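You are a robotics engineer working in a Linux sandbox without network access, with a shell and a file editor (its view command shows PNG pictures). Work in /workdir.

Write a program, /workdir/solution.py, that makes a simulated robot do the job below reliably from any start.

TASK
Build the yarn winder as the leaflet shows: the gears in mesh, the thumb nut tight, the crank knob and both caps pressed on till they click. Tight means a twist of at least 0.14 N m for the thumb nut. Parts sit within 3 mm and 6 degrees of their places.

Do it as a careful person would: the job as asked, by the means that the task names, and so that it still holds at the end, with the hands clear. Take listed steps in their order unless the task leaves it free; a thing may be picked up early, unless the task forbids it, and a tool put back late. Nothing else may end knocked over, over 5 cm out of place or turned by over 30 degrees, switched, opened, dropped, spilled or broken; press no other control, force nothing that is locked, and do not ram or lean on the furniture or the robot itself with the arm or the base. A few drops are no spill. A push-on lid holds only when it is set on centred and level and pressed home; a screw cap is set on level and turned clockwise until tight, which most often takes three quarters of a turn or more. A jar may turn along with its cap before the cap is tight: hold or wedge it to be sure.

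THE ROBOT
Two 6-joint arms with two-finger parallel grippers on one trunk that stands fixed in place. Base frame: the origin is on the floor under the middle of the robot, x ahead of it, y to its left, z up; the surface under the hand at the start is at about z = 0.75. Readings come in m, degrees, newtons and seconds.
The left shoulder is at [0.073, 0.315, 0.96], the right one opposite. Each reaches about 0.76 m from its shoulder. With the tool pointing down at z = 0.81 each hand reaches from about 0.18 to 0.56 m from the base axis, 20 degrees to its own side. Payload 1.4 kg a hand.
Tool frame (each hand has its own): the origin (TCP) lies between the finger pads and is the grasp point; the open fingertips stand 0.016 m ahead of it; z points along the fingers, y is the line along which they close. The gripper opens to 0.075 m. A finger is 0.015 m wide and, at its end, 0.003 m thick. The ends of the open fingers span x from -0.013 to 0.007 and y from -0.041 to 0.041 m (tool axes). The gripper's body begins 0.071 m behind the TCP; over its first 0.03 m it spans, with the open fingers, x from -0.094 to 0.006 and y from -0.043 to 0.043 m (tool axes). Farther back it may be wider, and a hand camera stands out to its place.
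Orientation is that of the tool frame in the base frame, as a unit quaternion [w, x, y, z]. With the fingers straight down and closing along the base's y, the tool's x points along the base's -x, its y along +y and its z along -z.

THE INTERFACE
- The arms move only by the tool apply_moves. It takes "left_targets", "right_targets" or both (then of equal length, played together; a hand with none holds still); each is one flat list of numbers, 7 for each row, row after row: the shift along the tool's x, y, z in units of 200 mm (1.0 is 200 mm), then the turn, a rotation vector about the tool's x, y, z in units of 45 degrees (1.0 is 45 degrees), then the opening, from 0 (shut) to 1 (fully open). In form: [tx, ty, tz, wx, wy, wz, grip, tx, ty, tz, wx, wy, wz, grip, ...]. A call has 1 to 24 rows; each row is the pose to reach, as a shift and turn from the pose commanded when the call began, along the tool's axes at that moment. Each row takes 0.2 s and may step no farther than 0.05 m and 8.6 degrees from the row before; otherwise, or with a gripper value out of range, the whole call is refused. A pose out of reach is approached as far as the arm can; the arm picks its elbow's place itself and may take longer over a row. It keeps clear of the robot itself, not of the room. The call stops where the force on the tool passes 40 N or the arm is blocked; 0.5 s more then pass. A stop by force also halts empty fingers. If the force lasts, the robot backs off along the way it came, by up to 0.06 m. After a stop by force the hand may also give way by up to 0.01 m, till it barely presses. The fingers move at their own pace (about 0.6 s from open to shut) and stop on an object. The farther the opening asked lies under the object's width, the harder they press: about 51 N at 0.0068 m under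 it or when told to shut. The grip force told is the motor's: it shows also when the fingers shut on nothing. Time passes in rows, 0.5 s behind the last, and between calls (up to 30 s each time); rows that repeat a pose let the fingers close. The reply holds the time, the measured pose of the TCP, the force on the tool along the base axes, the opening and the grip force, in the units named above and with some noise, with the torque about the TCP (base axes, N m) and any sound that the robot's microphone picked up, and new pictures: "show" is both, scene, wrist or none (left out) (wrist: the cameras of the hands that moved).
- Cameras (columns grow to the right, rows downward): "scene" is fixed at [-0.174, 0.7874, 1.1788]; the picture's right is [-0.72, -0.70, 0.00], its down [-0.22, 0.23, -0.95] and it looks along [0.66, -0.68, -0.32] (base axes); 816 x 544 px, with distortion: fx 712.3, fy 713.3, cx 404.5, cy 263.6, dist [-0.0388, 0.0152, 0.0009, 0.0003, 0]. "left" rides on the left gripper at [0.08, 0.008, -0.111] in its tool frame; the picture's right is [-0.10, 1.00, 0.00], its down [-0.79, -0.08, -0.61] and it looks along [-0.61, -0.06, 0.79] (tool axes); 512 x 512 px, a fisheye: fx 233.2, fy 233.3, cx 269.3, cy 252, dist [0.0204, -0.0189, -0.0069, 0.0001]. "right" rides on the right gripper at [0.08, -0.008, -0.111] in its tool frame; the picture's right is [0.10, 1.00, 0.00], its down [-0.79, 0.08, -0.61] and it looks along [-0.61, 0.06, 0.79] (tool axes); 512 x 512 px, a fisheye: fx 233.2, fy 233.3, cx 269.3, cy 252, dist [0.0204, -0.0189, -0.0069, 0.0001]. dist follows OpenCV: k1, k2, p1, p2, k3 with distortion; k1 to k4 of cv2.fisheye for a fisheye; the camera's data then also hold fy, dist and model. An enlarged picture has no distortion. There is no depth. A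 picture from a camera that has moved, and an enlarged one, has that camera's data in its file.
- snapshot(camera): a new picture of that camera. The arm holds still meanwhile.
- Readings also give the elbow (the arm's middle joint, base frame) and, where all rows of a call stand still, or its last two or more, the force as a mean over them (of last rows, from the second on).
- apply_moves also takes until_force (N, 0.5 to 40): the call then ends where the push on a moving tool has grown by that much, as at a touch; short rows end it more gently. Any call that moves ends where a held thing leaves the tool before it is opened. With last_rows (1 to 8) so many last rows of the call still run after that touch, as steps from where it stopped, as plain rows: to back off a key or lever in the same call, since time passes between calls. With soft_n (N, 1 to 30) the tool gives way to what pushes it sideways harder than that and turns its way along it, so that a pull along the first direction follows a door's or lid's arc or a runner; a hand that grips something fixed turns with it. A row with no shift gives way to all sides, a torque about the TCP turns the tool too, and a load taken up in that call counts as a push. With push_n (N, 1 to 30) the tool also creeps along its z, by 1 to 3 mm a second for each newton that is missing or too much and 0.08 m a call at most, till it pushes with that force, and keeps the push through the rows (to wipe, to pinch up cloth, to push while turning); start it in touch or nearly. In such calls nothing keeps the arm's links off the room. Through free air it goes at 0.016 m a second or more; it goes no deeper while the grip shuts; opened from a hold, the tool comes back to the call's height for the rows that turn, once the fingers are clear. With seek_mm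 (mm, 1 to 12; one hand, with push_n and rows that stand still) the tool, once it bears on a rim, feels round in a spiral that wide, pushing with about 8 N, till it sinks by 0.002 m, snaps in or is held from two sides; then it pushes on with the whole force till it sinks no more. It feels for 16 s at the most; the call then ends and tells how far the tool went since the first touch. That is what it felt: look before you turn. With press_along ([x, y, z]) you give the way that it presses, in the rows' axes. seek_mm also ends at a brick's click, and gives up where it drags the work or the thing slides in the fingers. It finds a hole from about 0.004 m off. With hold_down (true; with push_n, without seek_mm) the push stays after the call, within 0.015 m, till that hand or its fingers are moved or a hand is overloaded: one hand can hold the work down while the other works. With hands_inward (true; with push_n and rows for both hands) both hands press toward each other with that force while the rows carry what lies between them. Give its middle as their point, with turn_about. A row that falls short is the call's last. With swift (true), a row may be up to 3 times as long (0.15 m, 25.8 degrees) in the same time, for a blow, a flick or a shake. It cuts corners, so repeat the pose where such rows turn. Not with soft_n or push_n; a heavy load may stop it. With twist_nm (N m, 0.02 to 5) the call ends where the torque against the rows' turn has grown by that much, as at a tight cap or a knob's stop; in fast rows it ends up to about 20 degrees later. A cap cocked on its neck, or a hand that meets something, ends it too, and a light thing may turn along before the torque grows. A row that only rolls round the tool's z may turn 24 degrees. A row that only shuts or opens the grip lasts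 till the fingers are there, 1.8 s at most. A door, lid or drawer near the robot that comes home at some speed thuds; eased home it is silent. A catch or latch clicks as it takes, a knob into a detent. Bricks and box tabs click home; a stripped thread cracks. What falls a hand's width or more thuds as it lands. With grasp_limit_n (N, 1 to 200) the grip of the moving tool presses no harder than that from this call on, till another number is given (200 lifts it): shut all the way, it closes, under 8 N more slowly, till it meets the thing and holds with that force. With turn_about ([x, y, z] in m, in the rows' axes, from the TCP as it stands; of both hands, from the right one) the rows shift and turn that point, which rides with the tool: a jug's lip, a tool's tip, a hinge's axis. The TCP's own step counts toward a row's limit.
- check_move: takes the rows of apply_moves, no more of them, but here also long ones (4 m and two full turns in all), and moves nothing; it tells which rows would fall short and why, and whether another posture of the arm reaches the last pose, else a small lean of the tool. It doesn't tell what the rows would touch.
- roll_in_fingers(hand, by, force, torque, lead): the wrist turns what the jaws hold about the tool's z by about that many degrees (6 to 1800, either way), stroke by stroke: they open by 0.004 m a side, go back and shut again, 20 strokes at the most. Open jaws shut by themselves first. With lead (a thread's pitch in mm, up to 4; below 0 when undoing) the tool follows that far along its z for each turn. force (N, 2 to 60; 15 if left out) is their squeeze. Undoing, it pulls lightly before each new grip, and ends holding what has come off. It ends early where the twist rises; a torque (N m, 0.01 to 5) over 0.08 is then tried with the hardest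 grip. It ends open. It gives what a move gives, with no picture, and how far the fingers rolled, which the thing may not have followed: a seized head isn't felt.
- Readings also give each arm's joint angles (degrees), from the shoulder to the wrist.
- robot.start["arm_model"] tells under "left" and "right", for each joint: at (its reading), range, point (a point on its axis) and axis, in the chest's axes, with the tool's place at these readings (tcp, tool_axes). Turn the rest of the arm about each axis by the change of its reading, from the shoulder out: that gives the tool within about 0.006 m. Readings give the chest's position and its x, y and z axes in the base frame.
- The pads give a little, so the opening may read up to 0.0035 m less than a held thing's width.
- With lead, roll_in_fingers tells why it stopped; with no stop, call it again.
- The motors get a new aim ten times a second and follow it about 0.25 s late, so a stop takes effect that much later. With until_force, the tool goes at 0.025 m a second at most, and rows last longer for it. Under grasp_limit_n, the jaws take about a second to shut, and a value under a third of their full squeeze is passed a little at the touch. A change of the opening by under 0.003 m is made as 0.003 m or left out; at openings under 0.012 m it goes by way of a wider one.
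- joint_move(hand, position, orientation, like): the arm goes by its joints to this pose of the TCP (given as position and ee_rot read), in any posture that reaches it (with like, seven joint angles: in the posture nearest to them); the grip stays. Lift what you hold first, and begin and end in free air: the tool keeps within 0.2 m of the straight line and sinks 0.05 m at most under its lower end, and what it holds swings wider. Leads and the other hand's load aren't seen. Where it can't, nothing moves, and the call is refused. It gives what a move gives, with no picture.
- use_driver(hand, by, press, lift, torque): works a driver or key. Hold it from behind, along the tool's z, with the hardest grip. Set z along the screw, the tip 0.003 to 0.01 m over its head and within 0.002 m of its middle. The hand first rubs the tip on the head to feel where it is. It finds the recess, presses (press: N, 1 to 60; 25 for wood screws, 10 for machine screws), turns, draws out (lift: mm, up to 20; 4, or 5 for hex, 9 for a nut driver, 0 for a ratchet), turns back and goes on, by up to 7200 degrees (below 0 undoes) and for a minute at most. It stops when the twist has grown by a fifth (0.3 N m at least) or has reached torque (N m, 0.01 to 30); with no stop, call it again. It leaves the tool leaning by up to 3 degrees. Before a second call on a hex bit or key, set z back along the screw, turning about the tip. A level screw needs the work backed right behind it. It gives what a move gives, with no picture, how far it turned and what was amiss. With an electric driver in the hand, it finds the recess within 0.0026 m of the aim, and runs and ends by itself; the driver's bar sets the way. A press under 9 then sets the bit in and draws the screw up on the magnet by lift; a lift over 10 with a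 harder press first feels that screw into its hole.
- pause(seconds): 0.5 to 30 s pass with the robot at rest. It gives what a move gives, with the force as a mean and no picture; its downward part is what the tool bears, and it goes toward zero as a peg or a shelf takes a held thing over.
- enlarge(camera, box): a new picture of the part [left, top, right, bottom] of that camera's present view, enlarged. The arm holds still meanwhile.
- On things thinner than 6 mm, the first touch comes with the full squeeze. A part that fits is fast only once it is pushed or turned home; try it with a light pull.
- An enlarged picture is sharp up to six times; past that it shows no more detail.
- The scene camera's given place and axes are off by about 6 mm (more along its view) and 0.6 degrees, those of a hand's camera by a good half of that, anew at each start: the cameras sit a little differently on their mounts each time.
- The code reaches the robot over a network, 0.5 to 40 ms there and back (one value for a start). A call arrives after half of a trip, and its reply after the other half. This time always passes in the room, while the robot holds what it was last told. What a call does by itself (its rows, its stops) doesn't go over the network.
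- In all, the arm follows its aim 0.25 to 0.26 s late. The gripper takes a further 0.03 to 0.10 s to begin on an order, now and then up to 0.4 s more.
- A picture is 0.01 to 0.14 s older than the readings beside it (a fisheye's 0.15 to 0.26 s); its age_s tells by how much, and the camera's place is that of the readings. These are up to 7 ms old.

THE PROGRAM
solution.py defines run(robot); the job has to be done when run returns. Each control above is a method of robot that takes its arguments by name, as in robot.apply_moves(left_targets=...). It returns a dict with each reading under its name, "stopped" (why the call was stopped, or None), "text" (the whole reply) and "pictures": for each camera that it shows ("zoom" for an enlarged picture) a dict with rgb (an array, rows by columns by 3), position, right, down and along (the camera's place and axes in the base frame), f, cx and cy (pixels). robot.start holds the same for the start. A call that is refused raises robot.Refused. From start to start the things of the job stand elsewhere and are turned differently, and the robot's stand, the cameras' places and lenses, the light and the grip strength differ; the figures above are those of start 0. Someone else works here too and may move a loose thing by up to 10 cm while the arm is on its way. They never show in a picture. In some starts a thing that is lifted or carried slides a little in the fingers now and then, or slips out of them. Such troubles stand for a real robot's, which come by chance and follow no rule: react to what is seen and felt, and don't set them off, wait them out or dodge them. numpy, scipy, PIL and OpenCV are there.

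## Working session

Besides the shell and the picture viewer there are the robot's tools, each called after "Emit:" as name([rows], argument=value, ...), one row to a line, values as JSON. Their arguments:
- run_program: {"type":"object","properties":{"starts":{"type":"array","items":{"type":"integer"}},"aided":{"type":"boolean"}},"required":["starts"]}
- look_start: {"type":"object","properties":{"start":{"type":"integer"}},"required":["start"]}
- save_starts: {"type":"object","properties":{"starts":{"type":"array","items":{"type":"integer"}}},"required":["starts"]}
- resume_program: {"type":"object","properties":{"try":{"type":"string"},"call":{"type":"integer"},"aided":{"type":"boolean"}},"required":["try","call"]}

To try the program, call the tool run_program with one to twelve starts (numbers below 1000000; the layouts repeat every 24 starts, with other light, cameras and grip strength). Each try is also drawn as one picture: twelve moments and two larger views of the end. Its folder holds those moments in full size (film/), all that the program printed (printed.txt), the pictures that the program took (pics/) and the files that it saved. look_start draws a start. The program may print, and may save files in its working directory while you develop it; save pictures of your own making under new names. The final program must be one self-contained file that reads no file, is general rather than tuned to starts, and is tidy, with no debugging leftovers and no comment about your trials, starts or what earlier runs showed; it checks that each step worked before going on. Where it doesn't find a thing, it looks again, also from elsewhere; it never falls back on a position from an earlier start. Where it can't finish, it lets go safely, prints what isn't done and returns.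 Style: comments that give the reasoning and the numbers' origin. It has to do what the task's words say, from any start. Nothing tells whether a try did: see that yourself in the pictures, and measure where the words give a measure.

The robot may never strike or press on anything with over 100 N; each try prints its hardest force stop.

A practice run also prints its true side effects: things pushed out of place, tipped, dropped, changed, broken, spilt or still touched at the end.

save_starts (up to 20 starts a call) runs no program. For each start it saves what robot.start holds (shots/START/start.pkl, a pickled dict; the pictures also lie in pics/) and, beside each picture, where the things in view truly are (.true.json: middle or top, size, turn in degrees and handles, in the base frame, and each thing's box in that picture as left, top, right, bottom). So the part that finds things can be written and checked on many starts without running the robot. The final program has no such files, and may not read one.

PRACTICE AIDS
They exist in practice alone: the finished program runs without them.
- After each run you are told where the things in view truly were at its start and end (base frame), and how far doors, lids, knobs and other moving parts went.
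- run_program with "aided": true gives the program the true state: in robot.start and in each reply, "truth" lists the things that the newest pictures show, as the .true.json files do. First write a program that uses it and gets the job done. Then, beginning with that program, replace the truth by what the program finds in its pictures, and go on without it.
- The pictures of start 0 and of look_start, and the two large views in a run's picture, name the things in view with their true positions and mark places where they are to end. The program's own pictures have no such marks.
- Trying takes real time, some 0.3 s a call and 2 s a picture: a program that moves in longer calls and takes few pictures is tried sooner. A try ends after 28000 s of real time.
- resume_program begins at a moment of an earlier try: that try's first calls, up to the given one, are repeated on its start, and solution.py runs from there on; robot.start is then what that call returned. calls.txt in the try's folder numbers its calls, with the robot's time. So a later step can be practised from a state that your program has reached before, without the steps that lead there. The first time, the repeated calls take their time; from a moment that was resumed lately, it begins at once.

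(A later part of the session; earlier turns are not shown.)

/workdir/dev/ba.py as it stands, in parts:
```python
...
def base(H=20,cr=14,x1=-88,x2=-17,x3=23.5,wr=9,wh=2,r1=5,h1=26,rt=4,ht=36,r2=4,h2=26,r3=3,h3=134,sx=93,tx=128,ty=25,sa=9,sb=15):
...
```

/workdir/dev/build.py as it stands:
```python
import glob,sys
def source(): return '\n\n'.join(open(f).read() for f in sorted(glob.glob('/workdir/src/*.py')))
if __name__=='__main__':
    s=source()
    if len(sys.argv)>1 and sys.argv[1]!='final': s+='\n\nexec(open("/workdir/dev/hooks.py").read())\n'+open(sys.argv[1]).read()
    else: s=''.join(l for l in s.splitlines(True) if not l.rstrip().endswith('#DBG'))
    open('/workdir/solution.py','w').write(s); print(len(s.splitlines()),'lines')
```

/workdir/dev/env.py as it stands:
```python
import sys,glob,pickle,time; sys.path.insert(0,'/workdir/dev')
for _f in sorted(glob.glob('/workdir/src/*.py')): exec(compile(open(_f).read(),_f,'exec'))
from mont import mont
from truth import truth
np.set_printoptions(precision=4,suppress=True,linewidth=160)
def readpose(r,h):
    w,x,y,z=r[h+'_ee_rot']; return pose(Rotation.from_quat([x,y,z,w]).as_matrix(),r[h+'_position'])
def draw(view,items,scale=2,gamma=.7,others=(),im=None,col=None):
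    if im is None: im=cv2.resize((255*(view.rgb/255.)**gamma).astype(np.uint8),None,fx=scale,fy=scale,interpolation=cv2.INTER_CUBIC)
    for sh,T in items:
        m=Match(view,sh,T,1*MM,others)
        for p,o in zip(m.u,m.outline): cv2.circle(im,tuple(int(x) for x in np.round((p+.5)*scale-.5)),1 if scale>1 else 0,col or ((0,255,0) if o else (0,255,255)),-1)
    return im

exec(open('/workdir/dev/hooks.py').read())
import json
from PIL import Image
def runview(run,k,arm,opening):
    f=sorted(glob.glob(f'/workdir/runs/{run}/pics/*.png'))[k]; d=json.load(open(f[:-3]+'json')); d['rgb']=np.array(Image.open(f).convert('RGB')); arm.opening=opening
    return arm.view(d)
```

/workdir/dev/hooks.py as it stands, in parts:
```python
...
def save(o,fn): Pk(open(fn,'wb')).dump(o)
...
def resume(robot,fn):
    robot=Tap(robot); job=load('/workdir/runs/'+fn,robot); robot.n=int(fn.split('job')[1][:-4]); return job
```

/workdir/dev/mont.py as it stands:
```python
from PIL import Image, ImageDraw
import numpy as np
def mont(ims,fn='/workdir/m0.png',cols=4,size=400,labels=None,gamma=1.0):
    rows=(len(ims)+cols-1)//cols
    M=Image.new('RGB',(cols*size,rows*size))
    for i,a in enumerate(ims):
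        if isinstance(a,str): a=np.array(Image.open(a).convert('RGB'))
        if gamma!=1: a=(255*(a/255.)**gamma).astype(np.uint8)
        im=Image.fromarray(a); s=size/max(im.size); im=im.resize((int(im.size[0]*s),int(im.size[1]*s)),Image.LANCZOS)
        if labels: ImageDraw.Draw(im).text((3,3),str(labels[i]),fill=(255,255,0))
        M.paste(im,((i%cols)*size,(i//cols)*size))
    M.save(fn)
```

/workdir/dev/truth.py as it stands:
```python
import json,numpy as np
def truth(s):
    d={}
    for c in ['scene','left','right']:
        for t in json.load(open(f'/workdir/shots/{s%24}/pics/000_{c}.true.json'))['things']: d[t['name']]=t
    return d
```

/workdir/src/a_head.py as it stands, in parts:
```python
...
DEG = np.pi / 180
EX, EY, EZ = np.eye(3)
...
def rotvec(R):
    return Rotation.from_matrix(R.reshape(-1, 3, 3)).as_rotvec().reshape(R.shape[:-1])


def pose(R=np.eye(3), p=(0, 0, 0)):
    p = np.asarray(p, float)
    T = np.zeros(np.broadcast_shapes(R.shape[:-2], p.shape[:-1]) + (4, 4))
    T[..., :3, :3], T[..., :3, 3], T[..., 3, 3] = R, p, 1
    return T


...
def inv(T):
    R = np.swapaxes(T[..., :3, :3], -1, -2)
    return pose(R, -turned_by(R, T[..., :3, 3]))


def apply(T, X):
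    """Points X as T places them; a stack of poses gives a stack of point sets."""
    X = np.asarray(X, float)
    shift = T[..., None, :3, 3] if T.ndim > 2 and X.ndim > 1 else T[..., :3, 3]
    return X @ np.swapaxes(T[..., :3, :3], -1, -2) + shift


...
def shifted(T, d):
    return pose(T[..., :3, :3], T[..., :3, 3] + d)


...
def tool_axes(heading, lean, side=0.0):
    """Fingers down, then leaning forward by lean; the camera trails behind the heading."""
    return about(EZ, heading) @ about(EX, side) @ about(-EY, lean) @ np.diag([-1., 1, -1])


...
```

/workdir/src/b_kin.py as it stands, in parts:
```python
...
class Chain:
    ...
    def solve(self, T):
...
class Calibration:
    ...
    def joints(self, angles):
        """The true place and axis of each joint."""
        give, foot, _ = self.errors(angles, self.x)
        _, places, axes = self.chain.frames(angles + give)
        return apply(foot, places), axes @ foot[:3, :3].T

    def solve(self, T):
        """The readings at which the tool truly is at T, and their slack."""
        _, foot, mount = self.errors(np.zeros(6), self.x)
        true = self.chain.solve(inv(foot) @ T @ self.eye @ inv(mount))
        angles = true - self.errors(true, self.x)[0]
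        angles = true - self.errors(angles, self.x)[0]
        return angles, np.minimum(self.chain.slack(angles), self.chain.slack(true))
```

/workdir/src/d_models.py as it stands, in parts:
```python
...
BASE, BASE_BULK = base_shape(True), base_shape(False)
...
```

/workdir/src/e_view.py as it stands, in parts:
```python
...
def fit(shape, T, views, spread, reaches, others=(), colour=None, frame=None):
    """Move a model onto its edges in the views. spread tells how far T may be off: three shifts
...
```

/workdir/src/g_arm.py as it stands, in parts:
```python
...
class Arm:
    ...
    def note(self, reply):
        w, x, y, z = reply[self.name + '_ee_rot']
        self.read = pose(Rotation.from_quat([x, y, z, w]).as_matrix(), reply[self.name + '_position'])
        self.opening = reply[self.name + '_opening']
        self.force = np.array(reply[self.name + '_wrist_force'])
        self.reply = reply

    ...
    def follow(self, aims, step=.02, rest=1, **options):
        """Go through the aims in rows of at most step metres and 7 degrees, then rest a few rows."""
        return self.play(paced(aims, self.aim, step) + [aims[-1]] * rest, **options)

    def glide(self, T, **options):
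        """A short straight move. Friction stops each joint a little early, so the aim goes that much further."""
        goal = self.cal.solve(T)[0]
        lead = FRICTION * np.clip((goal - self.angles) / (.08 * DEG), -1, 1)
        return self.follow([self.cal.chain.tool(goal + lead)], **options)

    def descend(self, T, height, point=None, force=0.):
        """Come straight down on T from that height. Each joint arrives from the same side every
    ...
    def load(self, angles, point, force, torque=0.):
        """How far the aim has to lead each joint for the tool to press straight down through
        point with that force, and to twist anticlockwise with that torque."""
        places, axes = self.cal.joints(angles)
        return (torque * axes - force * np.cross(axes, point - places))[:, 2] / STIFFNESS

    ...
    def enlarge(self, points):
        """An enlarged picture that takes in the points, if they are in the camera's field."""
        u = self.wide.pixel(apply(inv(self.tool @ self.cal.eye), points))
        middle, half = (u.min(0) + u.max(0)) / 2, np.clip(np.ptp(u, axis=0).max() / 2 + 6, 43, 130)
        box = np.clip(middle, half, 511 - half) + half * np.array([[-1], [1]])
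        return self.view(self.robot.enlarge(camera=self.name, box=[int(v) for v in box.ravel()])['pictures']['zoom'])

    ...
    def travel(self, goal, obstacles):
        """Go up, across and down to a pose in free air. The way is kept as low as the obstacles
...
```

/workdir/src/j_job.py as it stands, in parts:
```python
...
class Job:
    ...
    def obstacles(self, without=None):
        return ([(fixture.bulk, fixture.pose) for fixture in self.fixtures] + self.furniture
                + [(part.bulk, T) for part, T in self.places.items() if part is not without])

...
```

View /workdir/m0.png

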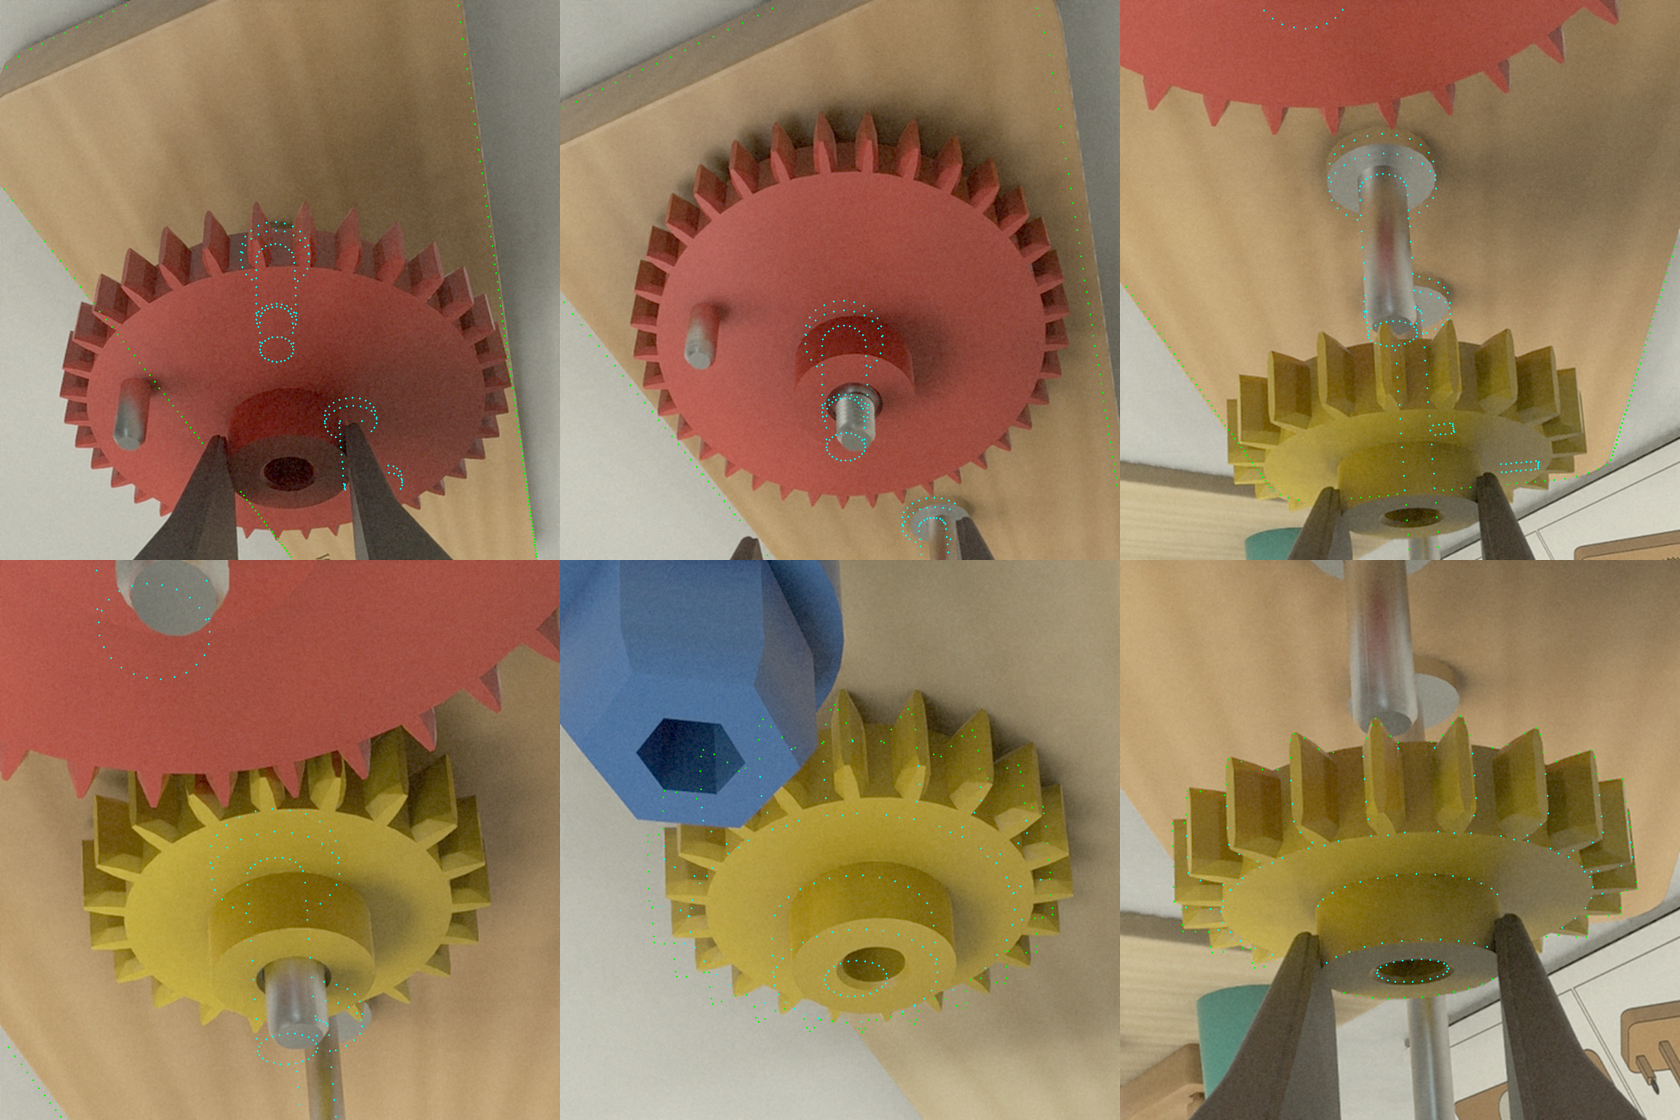

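```bash
cd /workdir && cat > dev/p1.py <<'E'
exec(open('/workdir/dev/exp.py').read())
def run(robot):
    job=resume(robot,'008_start3/job38.pkl'); robot=job.robot; L=job.arms[0]; c=L.cal.chain; B=job.base.pose; log=[]
    T=pose(tool_axes(-40*DEG,20*DEG),apply(B,[-.075,0,.075])); L.grip=1; L.travel(T,job.obstacles()); q=c.solve(L.aim)
    box=apply(B,np.array([(x,y,0) for x in(-.145,.03) for y in(-.055,.055)]))
    def pic(tag): v=L.enlarge(box); log.append((tag,v,L.angles))
    pic('arr')
    for j in range(6):
        for s in (1,-1):
            L.follow([c.tool(q+s*(2 if j<3 else 4)*DEG*np.eye(6)[j]),c.tool(q)],.01,rest=3); pic((j,s))
    L.descend(shifted(T,-.01*EZ),.009); pic('desc'); L.glide(T,rest=2); pic('up'); L.note(robot.pause(seconds=2)); pic('wait')
    save(log,'log.pkl')
E
python3 dev/build.py dev/p1.py; cat > dev/t.py <<'E'
exec(open('/workdir/dev/env.py').read())
job=load('runs/008_start3/job38.pkl'); L=job.arms[0]; B=job.base.pose; log=load(sorted(glob.glob('runs/*/log.pkl'))[-1])
for tag,v,q in log:
    P,A=L.cal.joints(q); fr=pose(p=apply(B,[-.06,0,.02]))
    T,qq=fit(BASE,B,[v],[.004]*3+[.01]*3,(4,3,2,1.5,1,1,.7,.7,.7),(),'wood',frame=fr); D=B@inv(T); cam=D@v.pose
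    tool=v.pose@inv(L.cal.eye); d=np.r_[(D@tool-tool)[:3,3],rotvec(D[:3,:3])]; J=np.c_[np.cross(A,tool[:3,3]-P),A].T
    print(tag,round(qq,2),d[:3]*1e3,d[3:]/DEG,'joints',np.linalg.solve(J,d)/DEG,(inv(L.cal.tool(q))@tool)[:3,3]*1e3)
E
```

```text
1099 lines
```

Emit:
resume_program(try="008_start3", call=38)

```text
start 3: the program ran to its end; ended at 85 s after 32 calls; force stops 0; side effects: none; picture: runs/016_start3/film.png
truly, at the start (base frame, m): yarn winder base middle [0.506, -0.036, 0.827], turned -53.0 degrees; large gear middle [0.567, 0.285, 0.77], turned -90.0 degrees; medium gear middle [0.493, 0.164, 0.767], turned -87.0 degrees; small gear middle [0.427, 0.173, 0.779], turned 89.0 degrees; yarn plate middle [0.439, -0.412, 0.766], turned 43.0 degrees; winding cone middle [0.592, -0.26, 0.8], turned -36.0 degrees; tall yarn guide middle [0.602, -0.326, 0.814], turned -90.0 degrees; short yarn guide middle [0.602, -0.386, 0.794], turned -90.0 degrees; thumb nut middle [0.419, 0.336, 0.765], turned 3.0 degrees; axle cap middle [0.439, 0.284, 0.764], turned -9.0 degrees; crank knob middle [0.393, 0.286, 0.768], turned 40.0 degrees; cone cap middle [0.55, -0.323, 0.764], turned -158.0 degrees; cone board middle [0.507, -0.316, 0.762], turned -90.0 degrees; gear board middle [0.505, 0.245, 0.754], turned -90.0 degrees
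truly, at the end (base frame, m): yarn winder base middle [0.506, -0.036, 0.827], turned -53.0 degrees; large gear middle [0.567, 0.285, 0.77], turned -90.0 degrees; medium gear middle [0.493, 0.164, 0.767], turned -87.0 degrees; small gear middle [0.427, 0.173, 0.779], turned 89.0 degrees; yarn plate middle [0.439, -0.412, 0.766], turned 43.0 degrees; winding cone middle [0.592, -0.26, 0.8], turned -36.0 degrees; tall yarn guide middle [0.602, -0.326, 0.814], turned -90.0 degrees; short yarn guide middle [0.602, -0.386, 0.794], turned -90.0 degrees; thumb nut middle [0.419, 0.336, 0.765], turned 3.0 degrees; axle cap middle [0.439, 0.284, 0.764], turned -9.0 degrees; crank knob middle [0.393, 0.286, 0.768], turned 40.0 degrees; cone cap middle [0.55, -0.323, 0.764], turned -158.0 degrees; gear board middle [0.505, 0.245, 0.754], turned -90.0 degrees; yarn winder leaflet middle [0.766, -0.096, 0.883], turned -88.0 degrees; cone board middle [0.507, -0.316, 0.762], turned -90.0 degrees
```

```bash
cd /workdir && OMP_NUM_THREADS=1 python3 dev/t.py
```

```text
arr 0.85 [ 0.28 -2.25 -0.89] [ 0.02 -0.15 -0.09] joints [-0.24  0.31 -0.33 -0.1   0.15 -0.11] [-0.14  0.32  0.08]
(0, 1) 0.84 [ 0.82 -0.84 -1.47] [ 0.04 -0.11  0.11] joints [-0.07  0.31 -0.19 -0.2   0.15 -0.14] [-0.26  0.31  0.1 ]
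(0, -1) 0.84 [-0.43 -2.86 -1.12] [ 0.03 -0.13 -0.16] joints [-0.35  0.29 -0.24 -0.15  0.15 -0.15] [-0.2   0.38  0.16]
(1, 1) 0.84 [-0.08 -2.44 -1.43] [ 0.05 -0.09 -0.11] joints [-0.28  0.37 -0.31 -0.11  0.14 -0.13] [0.02 0.5  0.05]
(1, -1) 0.84 [ 0.57 -1.85 -1.03] [ 0.05 -0.14  0.01] joints [-0.19  0.35 -0.35 -0.09  0.18 -0.15] [-0.06  0.53  0.01]
(2, 1) 0.85 [ 0.46 -1.62 -0.86] [ 0.01 -0.12 -0.  ] joints [-0.16  0.28 -0.28 -0.1   0.13 -0.12] [-0.16  0.3   0.18]
(2, -1) 0.83 [ 0.48 -1.57 -1.26] [ 0.   -0.12  0.04] joints [-0.15  0.3  -0.21 -0.19  0.13 -0.15] [-0.31  0.26  0.26]
(3, 1) 0.83 [ 0.34 -1.74 -1.51] [ 0.04 -0.1  -0.  ] joints [-0.19  0.35 -0.25 -0.17  0.14 -0.15] [-0.36  0.2  -0.01]
(3, -1) 0.85 [ 0.02 -2.23 -1.18] [ 0.06 -0.15 -0.04] joints [-0.27  0.31 -0.25 -0.15  0.21 -0.17] [-0.22  0.38  0.23]
(4, 1) 0.84 [ 0.16 -2.05 -1.34] [ 0.08 -0.15 -0.04] joints [-0.25  0.32 -0.24 -0.17  0.21 -0.15] [-0.27  0.56  0.1 ]
(4, -1) 0.84 [ 0.14 -2.33 -1.39] [ 0.01 -0.13 -0.05] joints [-0.26  0.34 -0.26 -0.19  0.15 -0.16] [-0.06  0.41  0.04]
(5, 1) 0.84 [ 0.21 -1.87 -1.24] [ 0.02 -0.1  -0.08] joints [-0.2   0.31 -0.25 -0.14  0.11 -0.09] [-0.23 -0.07  0.08]
(5, -1) 0.84 [ 0.2  -1.82 -1.19] [ 0.02 -0.16 -0.02] joints [-0.21  0.25 -0.15 -0.24  0.16 -0.14] [-0.16  0.34  0.03]
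desc 0.83 [-0.34 -2.77 -0.91] [ 0.05 -0.14 -0.15] joints [-0.34  0.29 -0.29 -0.09  0.17 -0.14] [-0.24  0.49  0.32]
up 0.84 [-0.23 -2.61 -1.47] [ 0.03 -0.1  -0.17] joints [-0.31  0.35 -0.27 -0.15  0.12 -0.1 ] [-0.05  0.15  0.28]
wait 0.83 [-0.23 -2.57 -1.49] [ 0.03 -0.06 -0.16] joints [-0.3   0.37 -0.31 -0.1   0.1  -0.1 ] [-0.09  0.28  0.26]
```

```bash
cd /workdir && wc -l src/*.py dev/*.py && ls runs | tail -30
```

```text
   116 src/a_head.py
   118 src/b_kin.py
    93 src/c_shape.py
   156 src/d_models.py
   175 src/e_view.py
   148 src/f_survey.py
   189 src/g_arm.py
    27 src/h_plan.py
    46 src/j_job.py
    18 dev/armdev.py
    74 dev/ba.py
     7 dev/build.py
    24 dev/c5.py
    36 dev/cal.py
    19 dev/cam.py
     7 dev/common.py
     2 dev/devglob.py
    20 dev/env.py
    71 dev/exp.py
    51 dev/fitfinger.py
    34 dev/fitshape.py
    51 dev/hooks.py
    37 dev/kin.py
    12 dev/mont.py
    12 dev/p1.py
    22 dev/partfit.py
    22 dev/parts0.py
    16 dev/survey_prog.py
     7 dev/t.py
    19 dev/t1.py
    10 dev/t2.py
    30 dev/t3.py
    21 dev/t4.py
     9 dev/t5.py
    33 dev/t6.py
     6 dev/truth.py
     6 dev/v1.py
    12 dev/v2.py
    17 dev/v3.py
   132 dev/vis.py
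  1905 total
003_start4
004_start3
005_start3
006_start0
006_start1
006_start10
006_start11
006_start2
006_start3
006_start4
006_start5
006_start6
006_start7
006_start8
006_start9
007_start17
008_start3
009_start2
009_start20
010_start3
011_start3
012_start3
013_start3
014_start3
015_start3
016_start3
```

```bash
cd /workdir && cat src/a_head.py src/b_kin.py src/c_shape.py
```

```text
import itertools

import cv2
import numpy as np
from scipy.spatial.transform import Rotation

MM = 1e-3
DEG = np.pi / 180
EX, EY, EZ = np.eye(3)
TABLE = 0.75


class Trouble(Exception):
    """A step did not work out; the caller may try it again."""


# ---------------------------------------------------------------- geometry
# Poses are 4 x 4 matrices. Most helpers also take stacks of them.

def norm(v):
    return np.linalg.norm(v, axis=-1)


def unit(v):
    v = np.asarray(v, float)
    return v / (norm(v)[..., None] + 1e-12)


def rot(v):
    v = np.asarray(v, float)
    return Rotation.from_rotvec(v.reshape(-1, 3)).as_matrix().reshape(v.shape + (3,))


def about(axis, angle):
    return rot(np.multiply.outer(angle, axis))


def rotvec(R):
    return Rotation.from_matrix(R.reshape(-1, 3, 3)).as_rotvec().reshape(R.shape[:-1])


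def pose(R=np.eye(3), p=(0, 0, 0)):
    p = np.asarray(p, float)
    T = np.zeros(np.broadcast_shapes(R.shape[:-2], p.shape[:-1]) + (4, 4))
    T[..., :3, :3], T[..., :3, 3], T[..., 3, 3] = R, p, 1
    return T


def turned_by(R, v):
    return np.einsum('...ij,...j->...i', R, v)


def inv(T):
    R = np.swapaxes(T[..., :3, :3], -1, -2)
    return pose(R, -turned_by(R, T[..., :3, 3]))


def apply(T, X):
    """Points X as T places them; a stack of poses gives a stack of point sets."""
    X = np.asarray(X, float)
    shift = T[..., None, :3, 3] if T.ndim > 2 and X.ndim > 1 else T[..., :3, 3]
    return X @ np.swapaxes(T[..., :3, :3], -1, -2) + shift


def twist(d):
    """Pose from a shift (first three numbers) and a rotation vector."""
    d = np.asarray(d, float)
    return pose(rot(d[..., 3:]), d[..., :3])


def untwist(T):
    return np.concatenate([T[..., :3, 3], rotvec(T[..., :3, :3])], -1)


def shifted(T, d):
    return pose(T[..., :3, :3], T[..., :3, 3] + d)


def spin(angle, p=(0, 0, 0)):
    return pose(about(EZ, angle), p)


def yaw_of(T):
    return np.arctan2(T[1, 0], T[0, 0])


def angle_between(a, b):
    return np.arctan2(norm(np.cross(a, b)), np.sum(np.multiply(a, b), -1))


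def turn_onto(a, b):
    """The smallest rotation that takes direction a to direction b."""
    axis = np.cross(a, b)
    if norm(axis) < 1e-6:
        axis = np.cross(a, EX if abs(a[0]) < .9 else EY)
    return rot(unit(axis) * angle_between(a, b))


def wrap(a, period=2 * np.pi):
    return (a + period / 2) % period - period / 2


def nearest_rotation(M):
    u, _, vt = np.linalg.svd(M)
    return u @ vt


def tool_axes(heading, lean, side=0.0):
    """Fingers down, then leaning forward by lean; the camera trails behind the heading."""
    return about(EZ, heading) @ about(EX, side) @ about(-EY, lean) @ np.diag([-1., 1, -1])


def blend(A, B, s):
    """Poses on the straight way from A to B."""
    R = A[:3, :3] @ about(rotvec(A[:3, :3].T @ B[:3, :3]), s)
    return pose(R, A[:3, 3] + np.multiply.outer(s, B[:3, 3] - A[:3, 3]))
# ---------------------------------------------------------------- the arm's joints

class Chain:
    """An arm as its motors read it.

    Angles count from the pose with the upper arm upright and the tool level and ahead. There the
    joints turn about the base's z, y, y, y, z and x, which allows a closed solution.
    """
    AXES = np.array([EZ, EY, EY, EY, EZ, EX])
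    LEVEL = np.array([0, 0, 90, 0, 90, 0])
    TOOL = np.array([[0., 0, 1], [0, 1, 0], [-1, 0, 0]])

    def __init__(self, start, name):
        model = start['arm_model'][name]
        at, limits, points, axes = (np.array(model[k], float)[[0, 1, 3, 4, 5, 6]]
                                    for k in ('at', 'range', 'point', 'axis'))
        T, origins, signs = pose(p=start['chest position']), [], []
        for i in range(6):
            origins.append(apply(T, points[i]))
            signs.append(np.sign(T[:3, :3] @ axes[i] @ self.AXES[i]))
            R = about(unit(axes[i]), (self.LEVEL[i] - at[i]) * DEG)
            T = T @ pose(R, points[i] - R @ points[i])
        origins[4] = origins[5] = np.r_[origins[4][:2], origins[5][2]]  # the wrist axes meet
        self.foot = origins[0]
        self.links = np.diff(origins + [apply(T, model['tcp'])], axis=0) * [1, 0, 1]
        self.limits = np.sort((limits - self.LEVEL[:, None]) * np.array(signs)[:, None]) * DEG

    def frames(self, angles):
        """The tool's pose, and each joint's place and axis."""
        R, p, places, axes = np.eye(3), self.foot + 0 * angles[..., :1], [], []
        for i in range(6):
            R = R @ about(self.AXES[i], angles[..., i])
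            places.append(p)
            axes.append(R @ self.AXES[i])
            p = p + R @ self.links[i]
        return pose(R @ self.TOOL, p), np.stack(places, -2), np.stack(axes, -2)

    def tool(self, angles):
        return self.frames(angles)[0]

    def solve(self, T):
        R = T[..., :3, :3] @ self.TOOL.T
        wrist = T[..., :3, 3] - R @ self.links[5] - self.foot
        swing = np.arctan2(wrist[..., 1], wrist[..., 0])
        M = about(EZ, -swing) @ R
        pitch = np.arctan2(-M[..., 2, 0], M[..., 0, 0])
        # In the arm's upright plane, as complex numbers.
        first, upper, fore, hand = self.links[:4, 0] + 1j * self.links[:4, 2]
        span = norm(wrist[..., :2]) + 1j * wrist[..., 2] - first - hand * np.exp(-1j * pitch)
        cos = (abs(span) ** 2 - abs(upper) ** 2 - abs(fore) ** 2) / abs(2 * upper * fore)
        elbow = np.arccos(np.clip(cos, -1, 1)) - np.angle(upper / fore)
        shoulder = np.angle((upper + fore * np.exp(-1j * elbow)) / span)
        return np.stack([swing, shoulder, elbow, wrap(pitch - shoulder - elbow),
                         np.arcsin(np.clip(M[..., 1, 0], -1, 1)),
                         np.arctan2(-M[..., 1, 2], M[..., 1, 1])], -1)

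    def slack(self, angles):
        """Angle left to the nearest limit. A nearly straight elbow and a wrist bent fully
        sideways count as limits too: there small moves of the tool need large ones of the joints."""
        upper, fore = self.links[1:3, 0] + 1j * self.links[1:3, 2]
        room = np.minimum(angles - self.limits[:, 0], self.limits[:, 1] - angles).min(-1)
        bend = angles[..., 2] + np.angle(upper / fore)
        return np.minimum(room, np.minimum((bend - 14 * DEG) / 2, 78 * DEG - abs(angles[..., 4])))

    def within_limits(self, angles):
        low, high = self.limits.T + [[2 * DEG], [-2 * DEG]]
        low[2] = -60 * DEG  # keeps the elbow bent by 16 degrees
        return np.clip(angles, low, high)

    def weight_torques(self, angles):
        """Torque of the links' weight on each joint. The masses (kg) are rough guesses: the
        calibration scales each torque anyway."""
        T, P, A = self.frames(angles)
        lumps = [(1.0, (P[..., 1, :] + P[..., 2, :]) / 2, 2), (1.0, (P[..., 2, :] + P[..., 3, :]) / 2, 3),
                 (0.4, P[..., 4, :], 4), (0.9, apply(T, [-.04, 0, -.125]), 6)]
        return sum((np.cross(place[..., None, :] - P, -9.8 * mass * EZ) * A).sum(-1) * (np.arange(6) < n)
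                   for mass, place, n in lumps)


class Calibration:
    """How the true arm differs from its readings: an offset and a give under load at each joint,
    a shift and tilt of the arm's foot, and one of the camera on its mount."""
    SPREAD = np.r_[[3 * DEG] * 6, 1e-6, [.5 * DEG] * 4, 1e-6,
                   [20 * MM] * 3, [.7 * DEG] * 3, [3 * MM] * 3, [.4 * DEG] * 3]

    def __init__(self, chain, mount):
        self.chain, self.x = chain, np.zeros(len(self.SPREAD))
        self.mount = mount  # the camera in the tool's frame, as told
        self.eye = mount    # the same as measured on the fingers

    def errors(self, angles, x):
        foot = pose(p=self.chain.foot)
        return (x[..., :6] + x[..., 6:12] * self.chain.weight_torques(angles),
                foot @ twist(x[..., 12:18]) @ inv(foot), self.mount @ twist(x[..., 18:]))

    def camera(self, told, x=None):
        """True pose of the camera from the pose that came with its picture."""
        angles = self.chain.solve(told @ inv(self.mount))
        give, foot, mount = self.errors(angles, self.x if x is None else x)
        return foot @ self.chain.tool(angles + give) @ mount

    def tool(self, angles):
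        give, foot, mount = self.errors(angles, self.x)
        return foot @ self.chain.tool(angles + give) @ mount @ inv(self.eye)

    def joints(self, angles):
        """The true place and axis of each joint."""
        give, foot, _ = self.errors(angles, self.x)
        _, places, axes = self.chain.frames(angles + give)
        return apply(foot, places), axes @ foot[:3, :3].T

    def solve(self, T):
        """The readings at which the tool truly is at T, and their slack."""
        _, foot, mount = self.errors(np.zeros(6), self.x)
        true = self.chain.solve(inv(foot) @ T @ self.eye @ inv(mount))
        angles = true - self.errors(true, self.x)[0]
        angles = true - self.errors(angles, self.x)[0]
        return angles, np.minimum(self.chain.slack(angles), self.chain.slack(true))
# ---------------------------------------------------------------- solid models
# Models are written in millimetres and kept in metres.

def circle(r, z, n=48, at=(0, 0), phase=0):
    a = phase * DEG + np.arange(n) * 2 * np.pi / n
    return np.c_[at[0] + r * np.cos(a), at[1] + r * np.sin(a), np.full(n, float(z))]


def rectangle(a, b, z, at=(0, 0), corner=0):
    arc = np.linspace(0, 1, 7 if corner else 1)
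    return np.array([(at[0] + sx * (a / 2 - corner) + corner * np.cos(t),
                      at[1] + sy * (b / 2 - corner) + corner * np.sin(t), z)
                     for k, (sx, sy) in enumerate([(1, 1), (-1, 1), (-1, -1), (1, -1)])
                     for t in (k + arc) * np.pi / 2])


class Shape:
    """A solid made of convex pieces, with sample points along every edge that a camera may see."""

    def __init__(self, step=None):
        self.step, self.rows, self.pieces, self.corners = step, [], [], []

    def edge(self, a, b, n1, n2, crease, tag):
        count = max(1, round(norm(b - a) / self.step))
        for s in (np.arange(count) + .5) / count:
            self.rows.append(np.r_[(a + (b - a) * s) * MM, unit(b - a), n1, n2, crease, tag])

    def loft(self, rings, tag=0, creases=True):
        """Add the solid between rings of points that run anticlockwise and follow one another upward."""
        n = len(rings[0])
        up = unit(np.cross(rings[0][1] - rings[0][0], rings[0][2] - rings[0][1]))
        normals = [np.tile(-up, (n, 1))]
        for a, b in zip(rings, rings[1:]):
            sides = unit(np.cross(np.roll(a, -1, 0) - b, np.roll(b, -1, 0) - a))
            normals.append(sides)
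            faces = np.r_[sides[::max(1, n // 16)], [up, -up]]
            self.corners.append(np.r_[a, b] * MM)
            self.pieces.append(np.c_[faces, (self.corners[-1] @ faces.T).max(0)])
        normals.append(np.tile(up, (n, 1)))
        for j, i in itertools.product(range(len(rings) if self.step else 0), range(n)):
            here, above, beside = normals[j][i], normals[j + 1][i], normals[j][i - 1]
            self.edge(rings[j][i], rings[j][(i + 1) % n], here, above, creases and here @ above < .6, tag)
            if j:
                self.edge(rings[j - 1][i], rings[j][i], here, beside, creases and here @ beside < .6, tag)
        return self

    def lathe(self, profile, n=48, at=(0, 0), phase=0, **options):
        return self.loft([circle(r, z, n, at, phase) for r, z in profile], **options)

    def box(self, a, b, low, high, at=(0, 0), corner=0, **options):
        return self.loft([rectangle(a, b, z, at, corner) for z in (low, high)], **options)

    def hole(self, ring, facing=EZ, tag=0):
        """Add the rim of a hole in a face."""
        for a, b in zip(ring, np.roll(ring, -1, 0)):
            self.edge(a, b, facing, facing, True, tag)
        return self

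    def done(self):
        rows = np.array(self.rows).reshape(-1, 14)
        self.points, self.along, self.n1, self.n2 = np.split(rows[:, :12], 4, axis=1)
        self.crease, self.tag = rows[:, 12] > 0, rows[:, 13].astype(int)
        self.planes = np.vstack(self.pieces).astype(np.float32)
        self.first = np.cumsum([0] + [len(p) for p in self.pieces[:-1]])
        self.hull = np.vstack(self.corners)
        self.low, self.high = self.hull.min(0), self.hull.max(0)
        self.middle = (self.low + self.high) / 2
        self.radius = norm(self.hull - self.middle).max()
        del self.rows
        return self

    def distance(self, X):
        """Distance of points from the solid, below zero inside; near corners it comes out short."""
        beyond = X.astype(np.float32) @ self.planes[:, :3].T - self.planes[:, 3]
        return np.maximum.reduceat(beyond, self.first, axis=1).min(1)

    def crossed(self, X, eye, grow=-.15 * MM):
        """Whether the line of sight meets the solid before each point, and whether behind it."""
        closing = (eye - X).astype(np.float32) @ self.planes[:, :3].T
        room = self.planes[:, 3] + np.float32(grow) - X.astype(np.float32) @ self.planes[:, :3].T
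        t = room / np.where(closing == 0, np.float32(1e-9), closing)
        enter = np.maximum.reduceat(np.where(closing < 0, t, -9), self.first, axis=1)
        leave = np.minimum.reduceat(np.where(closing >= 0, t, 9), self.first, axis=1)
        through = enter < leave
        return (through & (leave > 0) & (enter < 1)).any(1), (through & (enter < 0)).any(1)

    def seen(self, eye):
        """The edge samples that show from eye, and which of them are on the outline."""
        front1, front2 = (((eye - self.points) * n).sum(1) > 0 for n in (self.n1, self.n2))
        rim = front1 != front2
        index = np.flatnonzero(rim | (front1 & self.crease))
        hidden, backed = self.crossed(self.points[index], eye)
        return index[~hidden], (rim[index] & ~backed)[~hidden]
```

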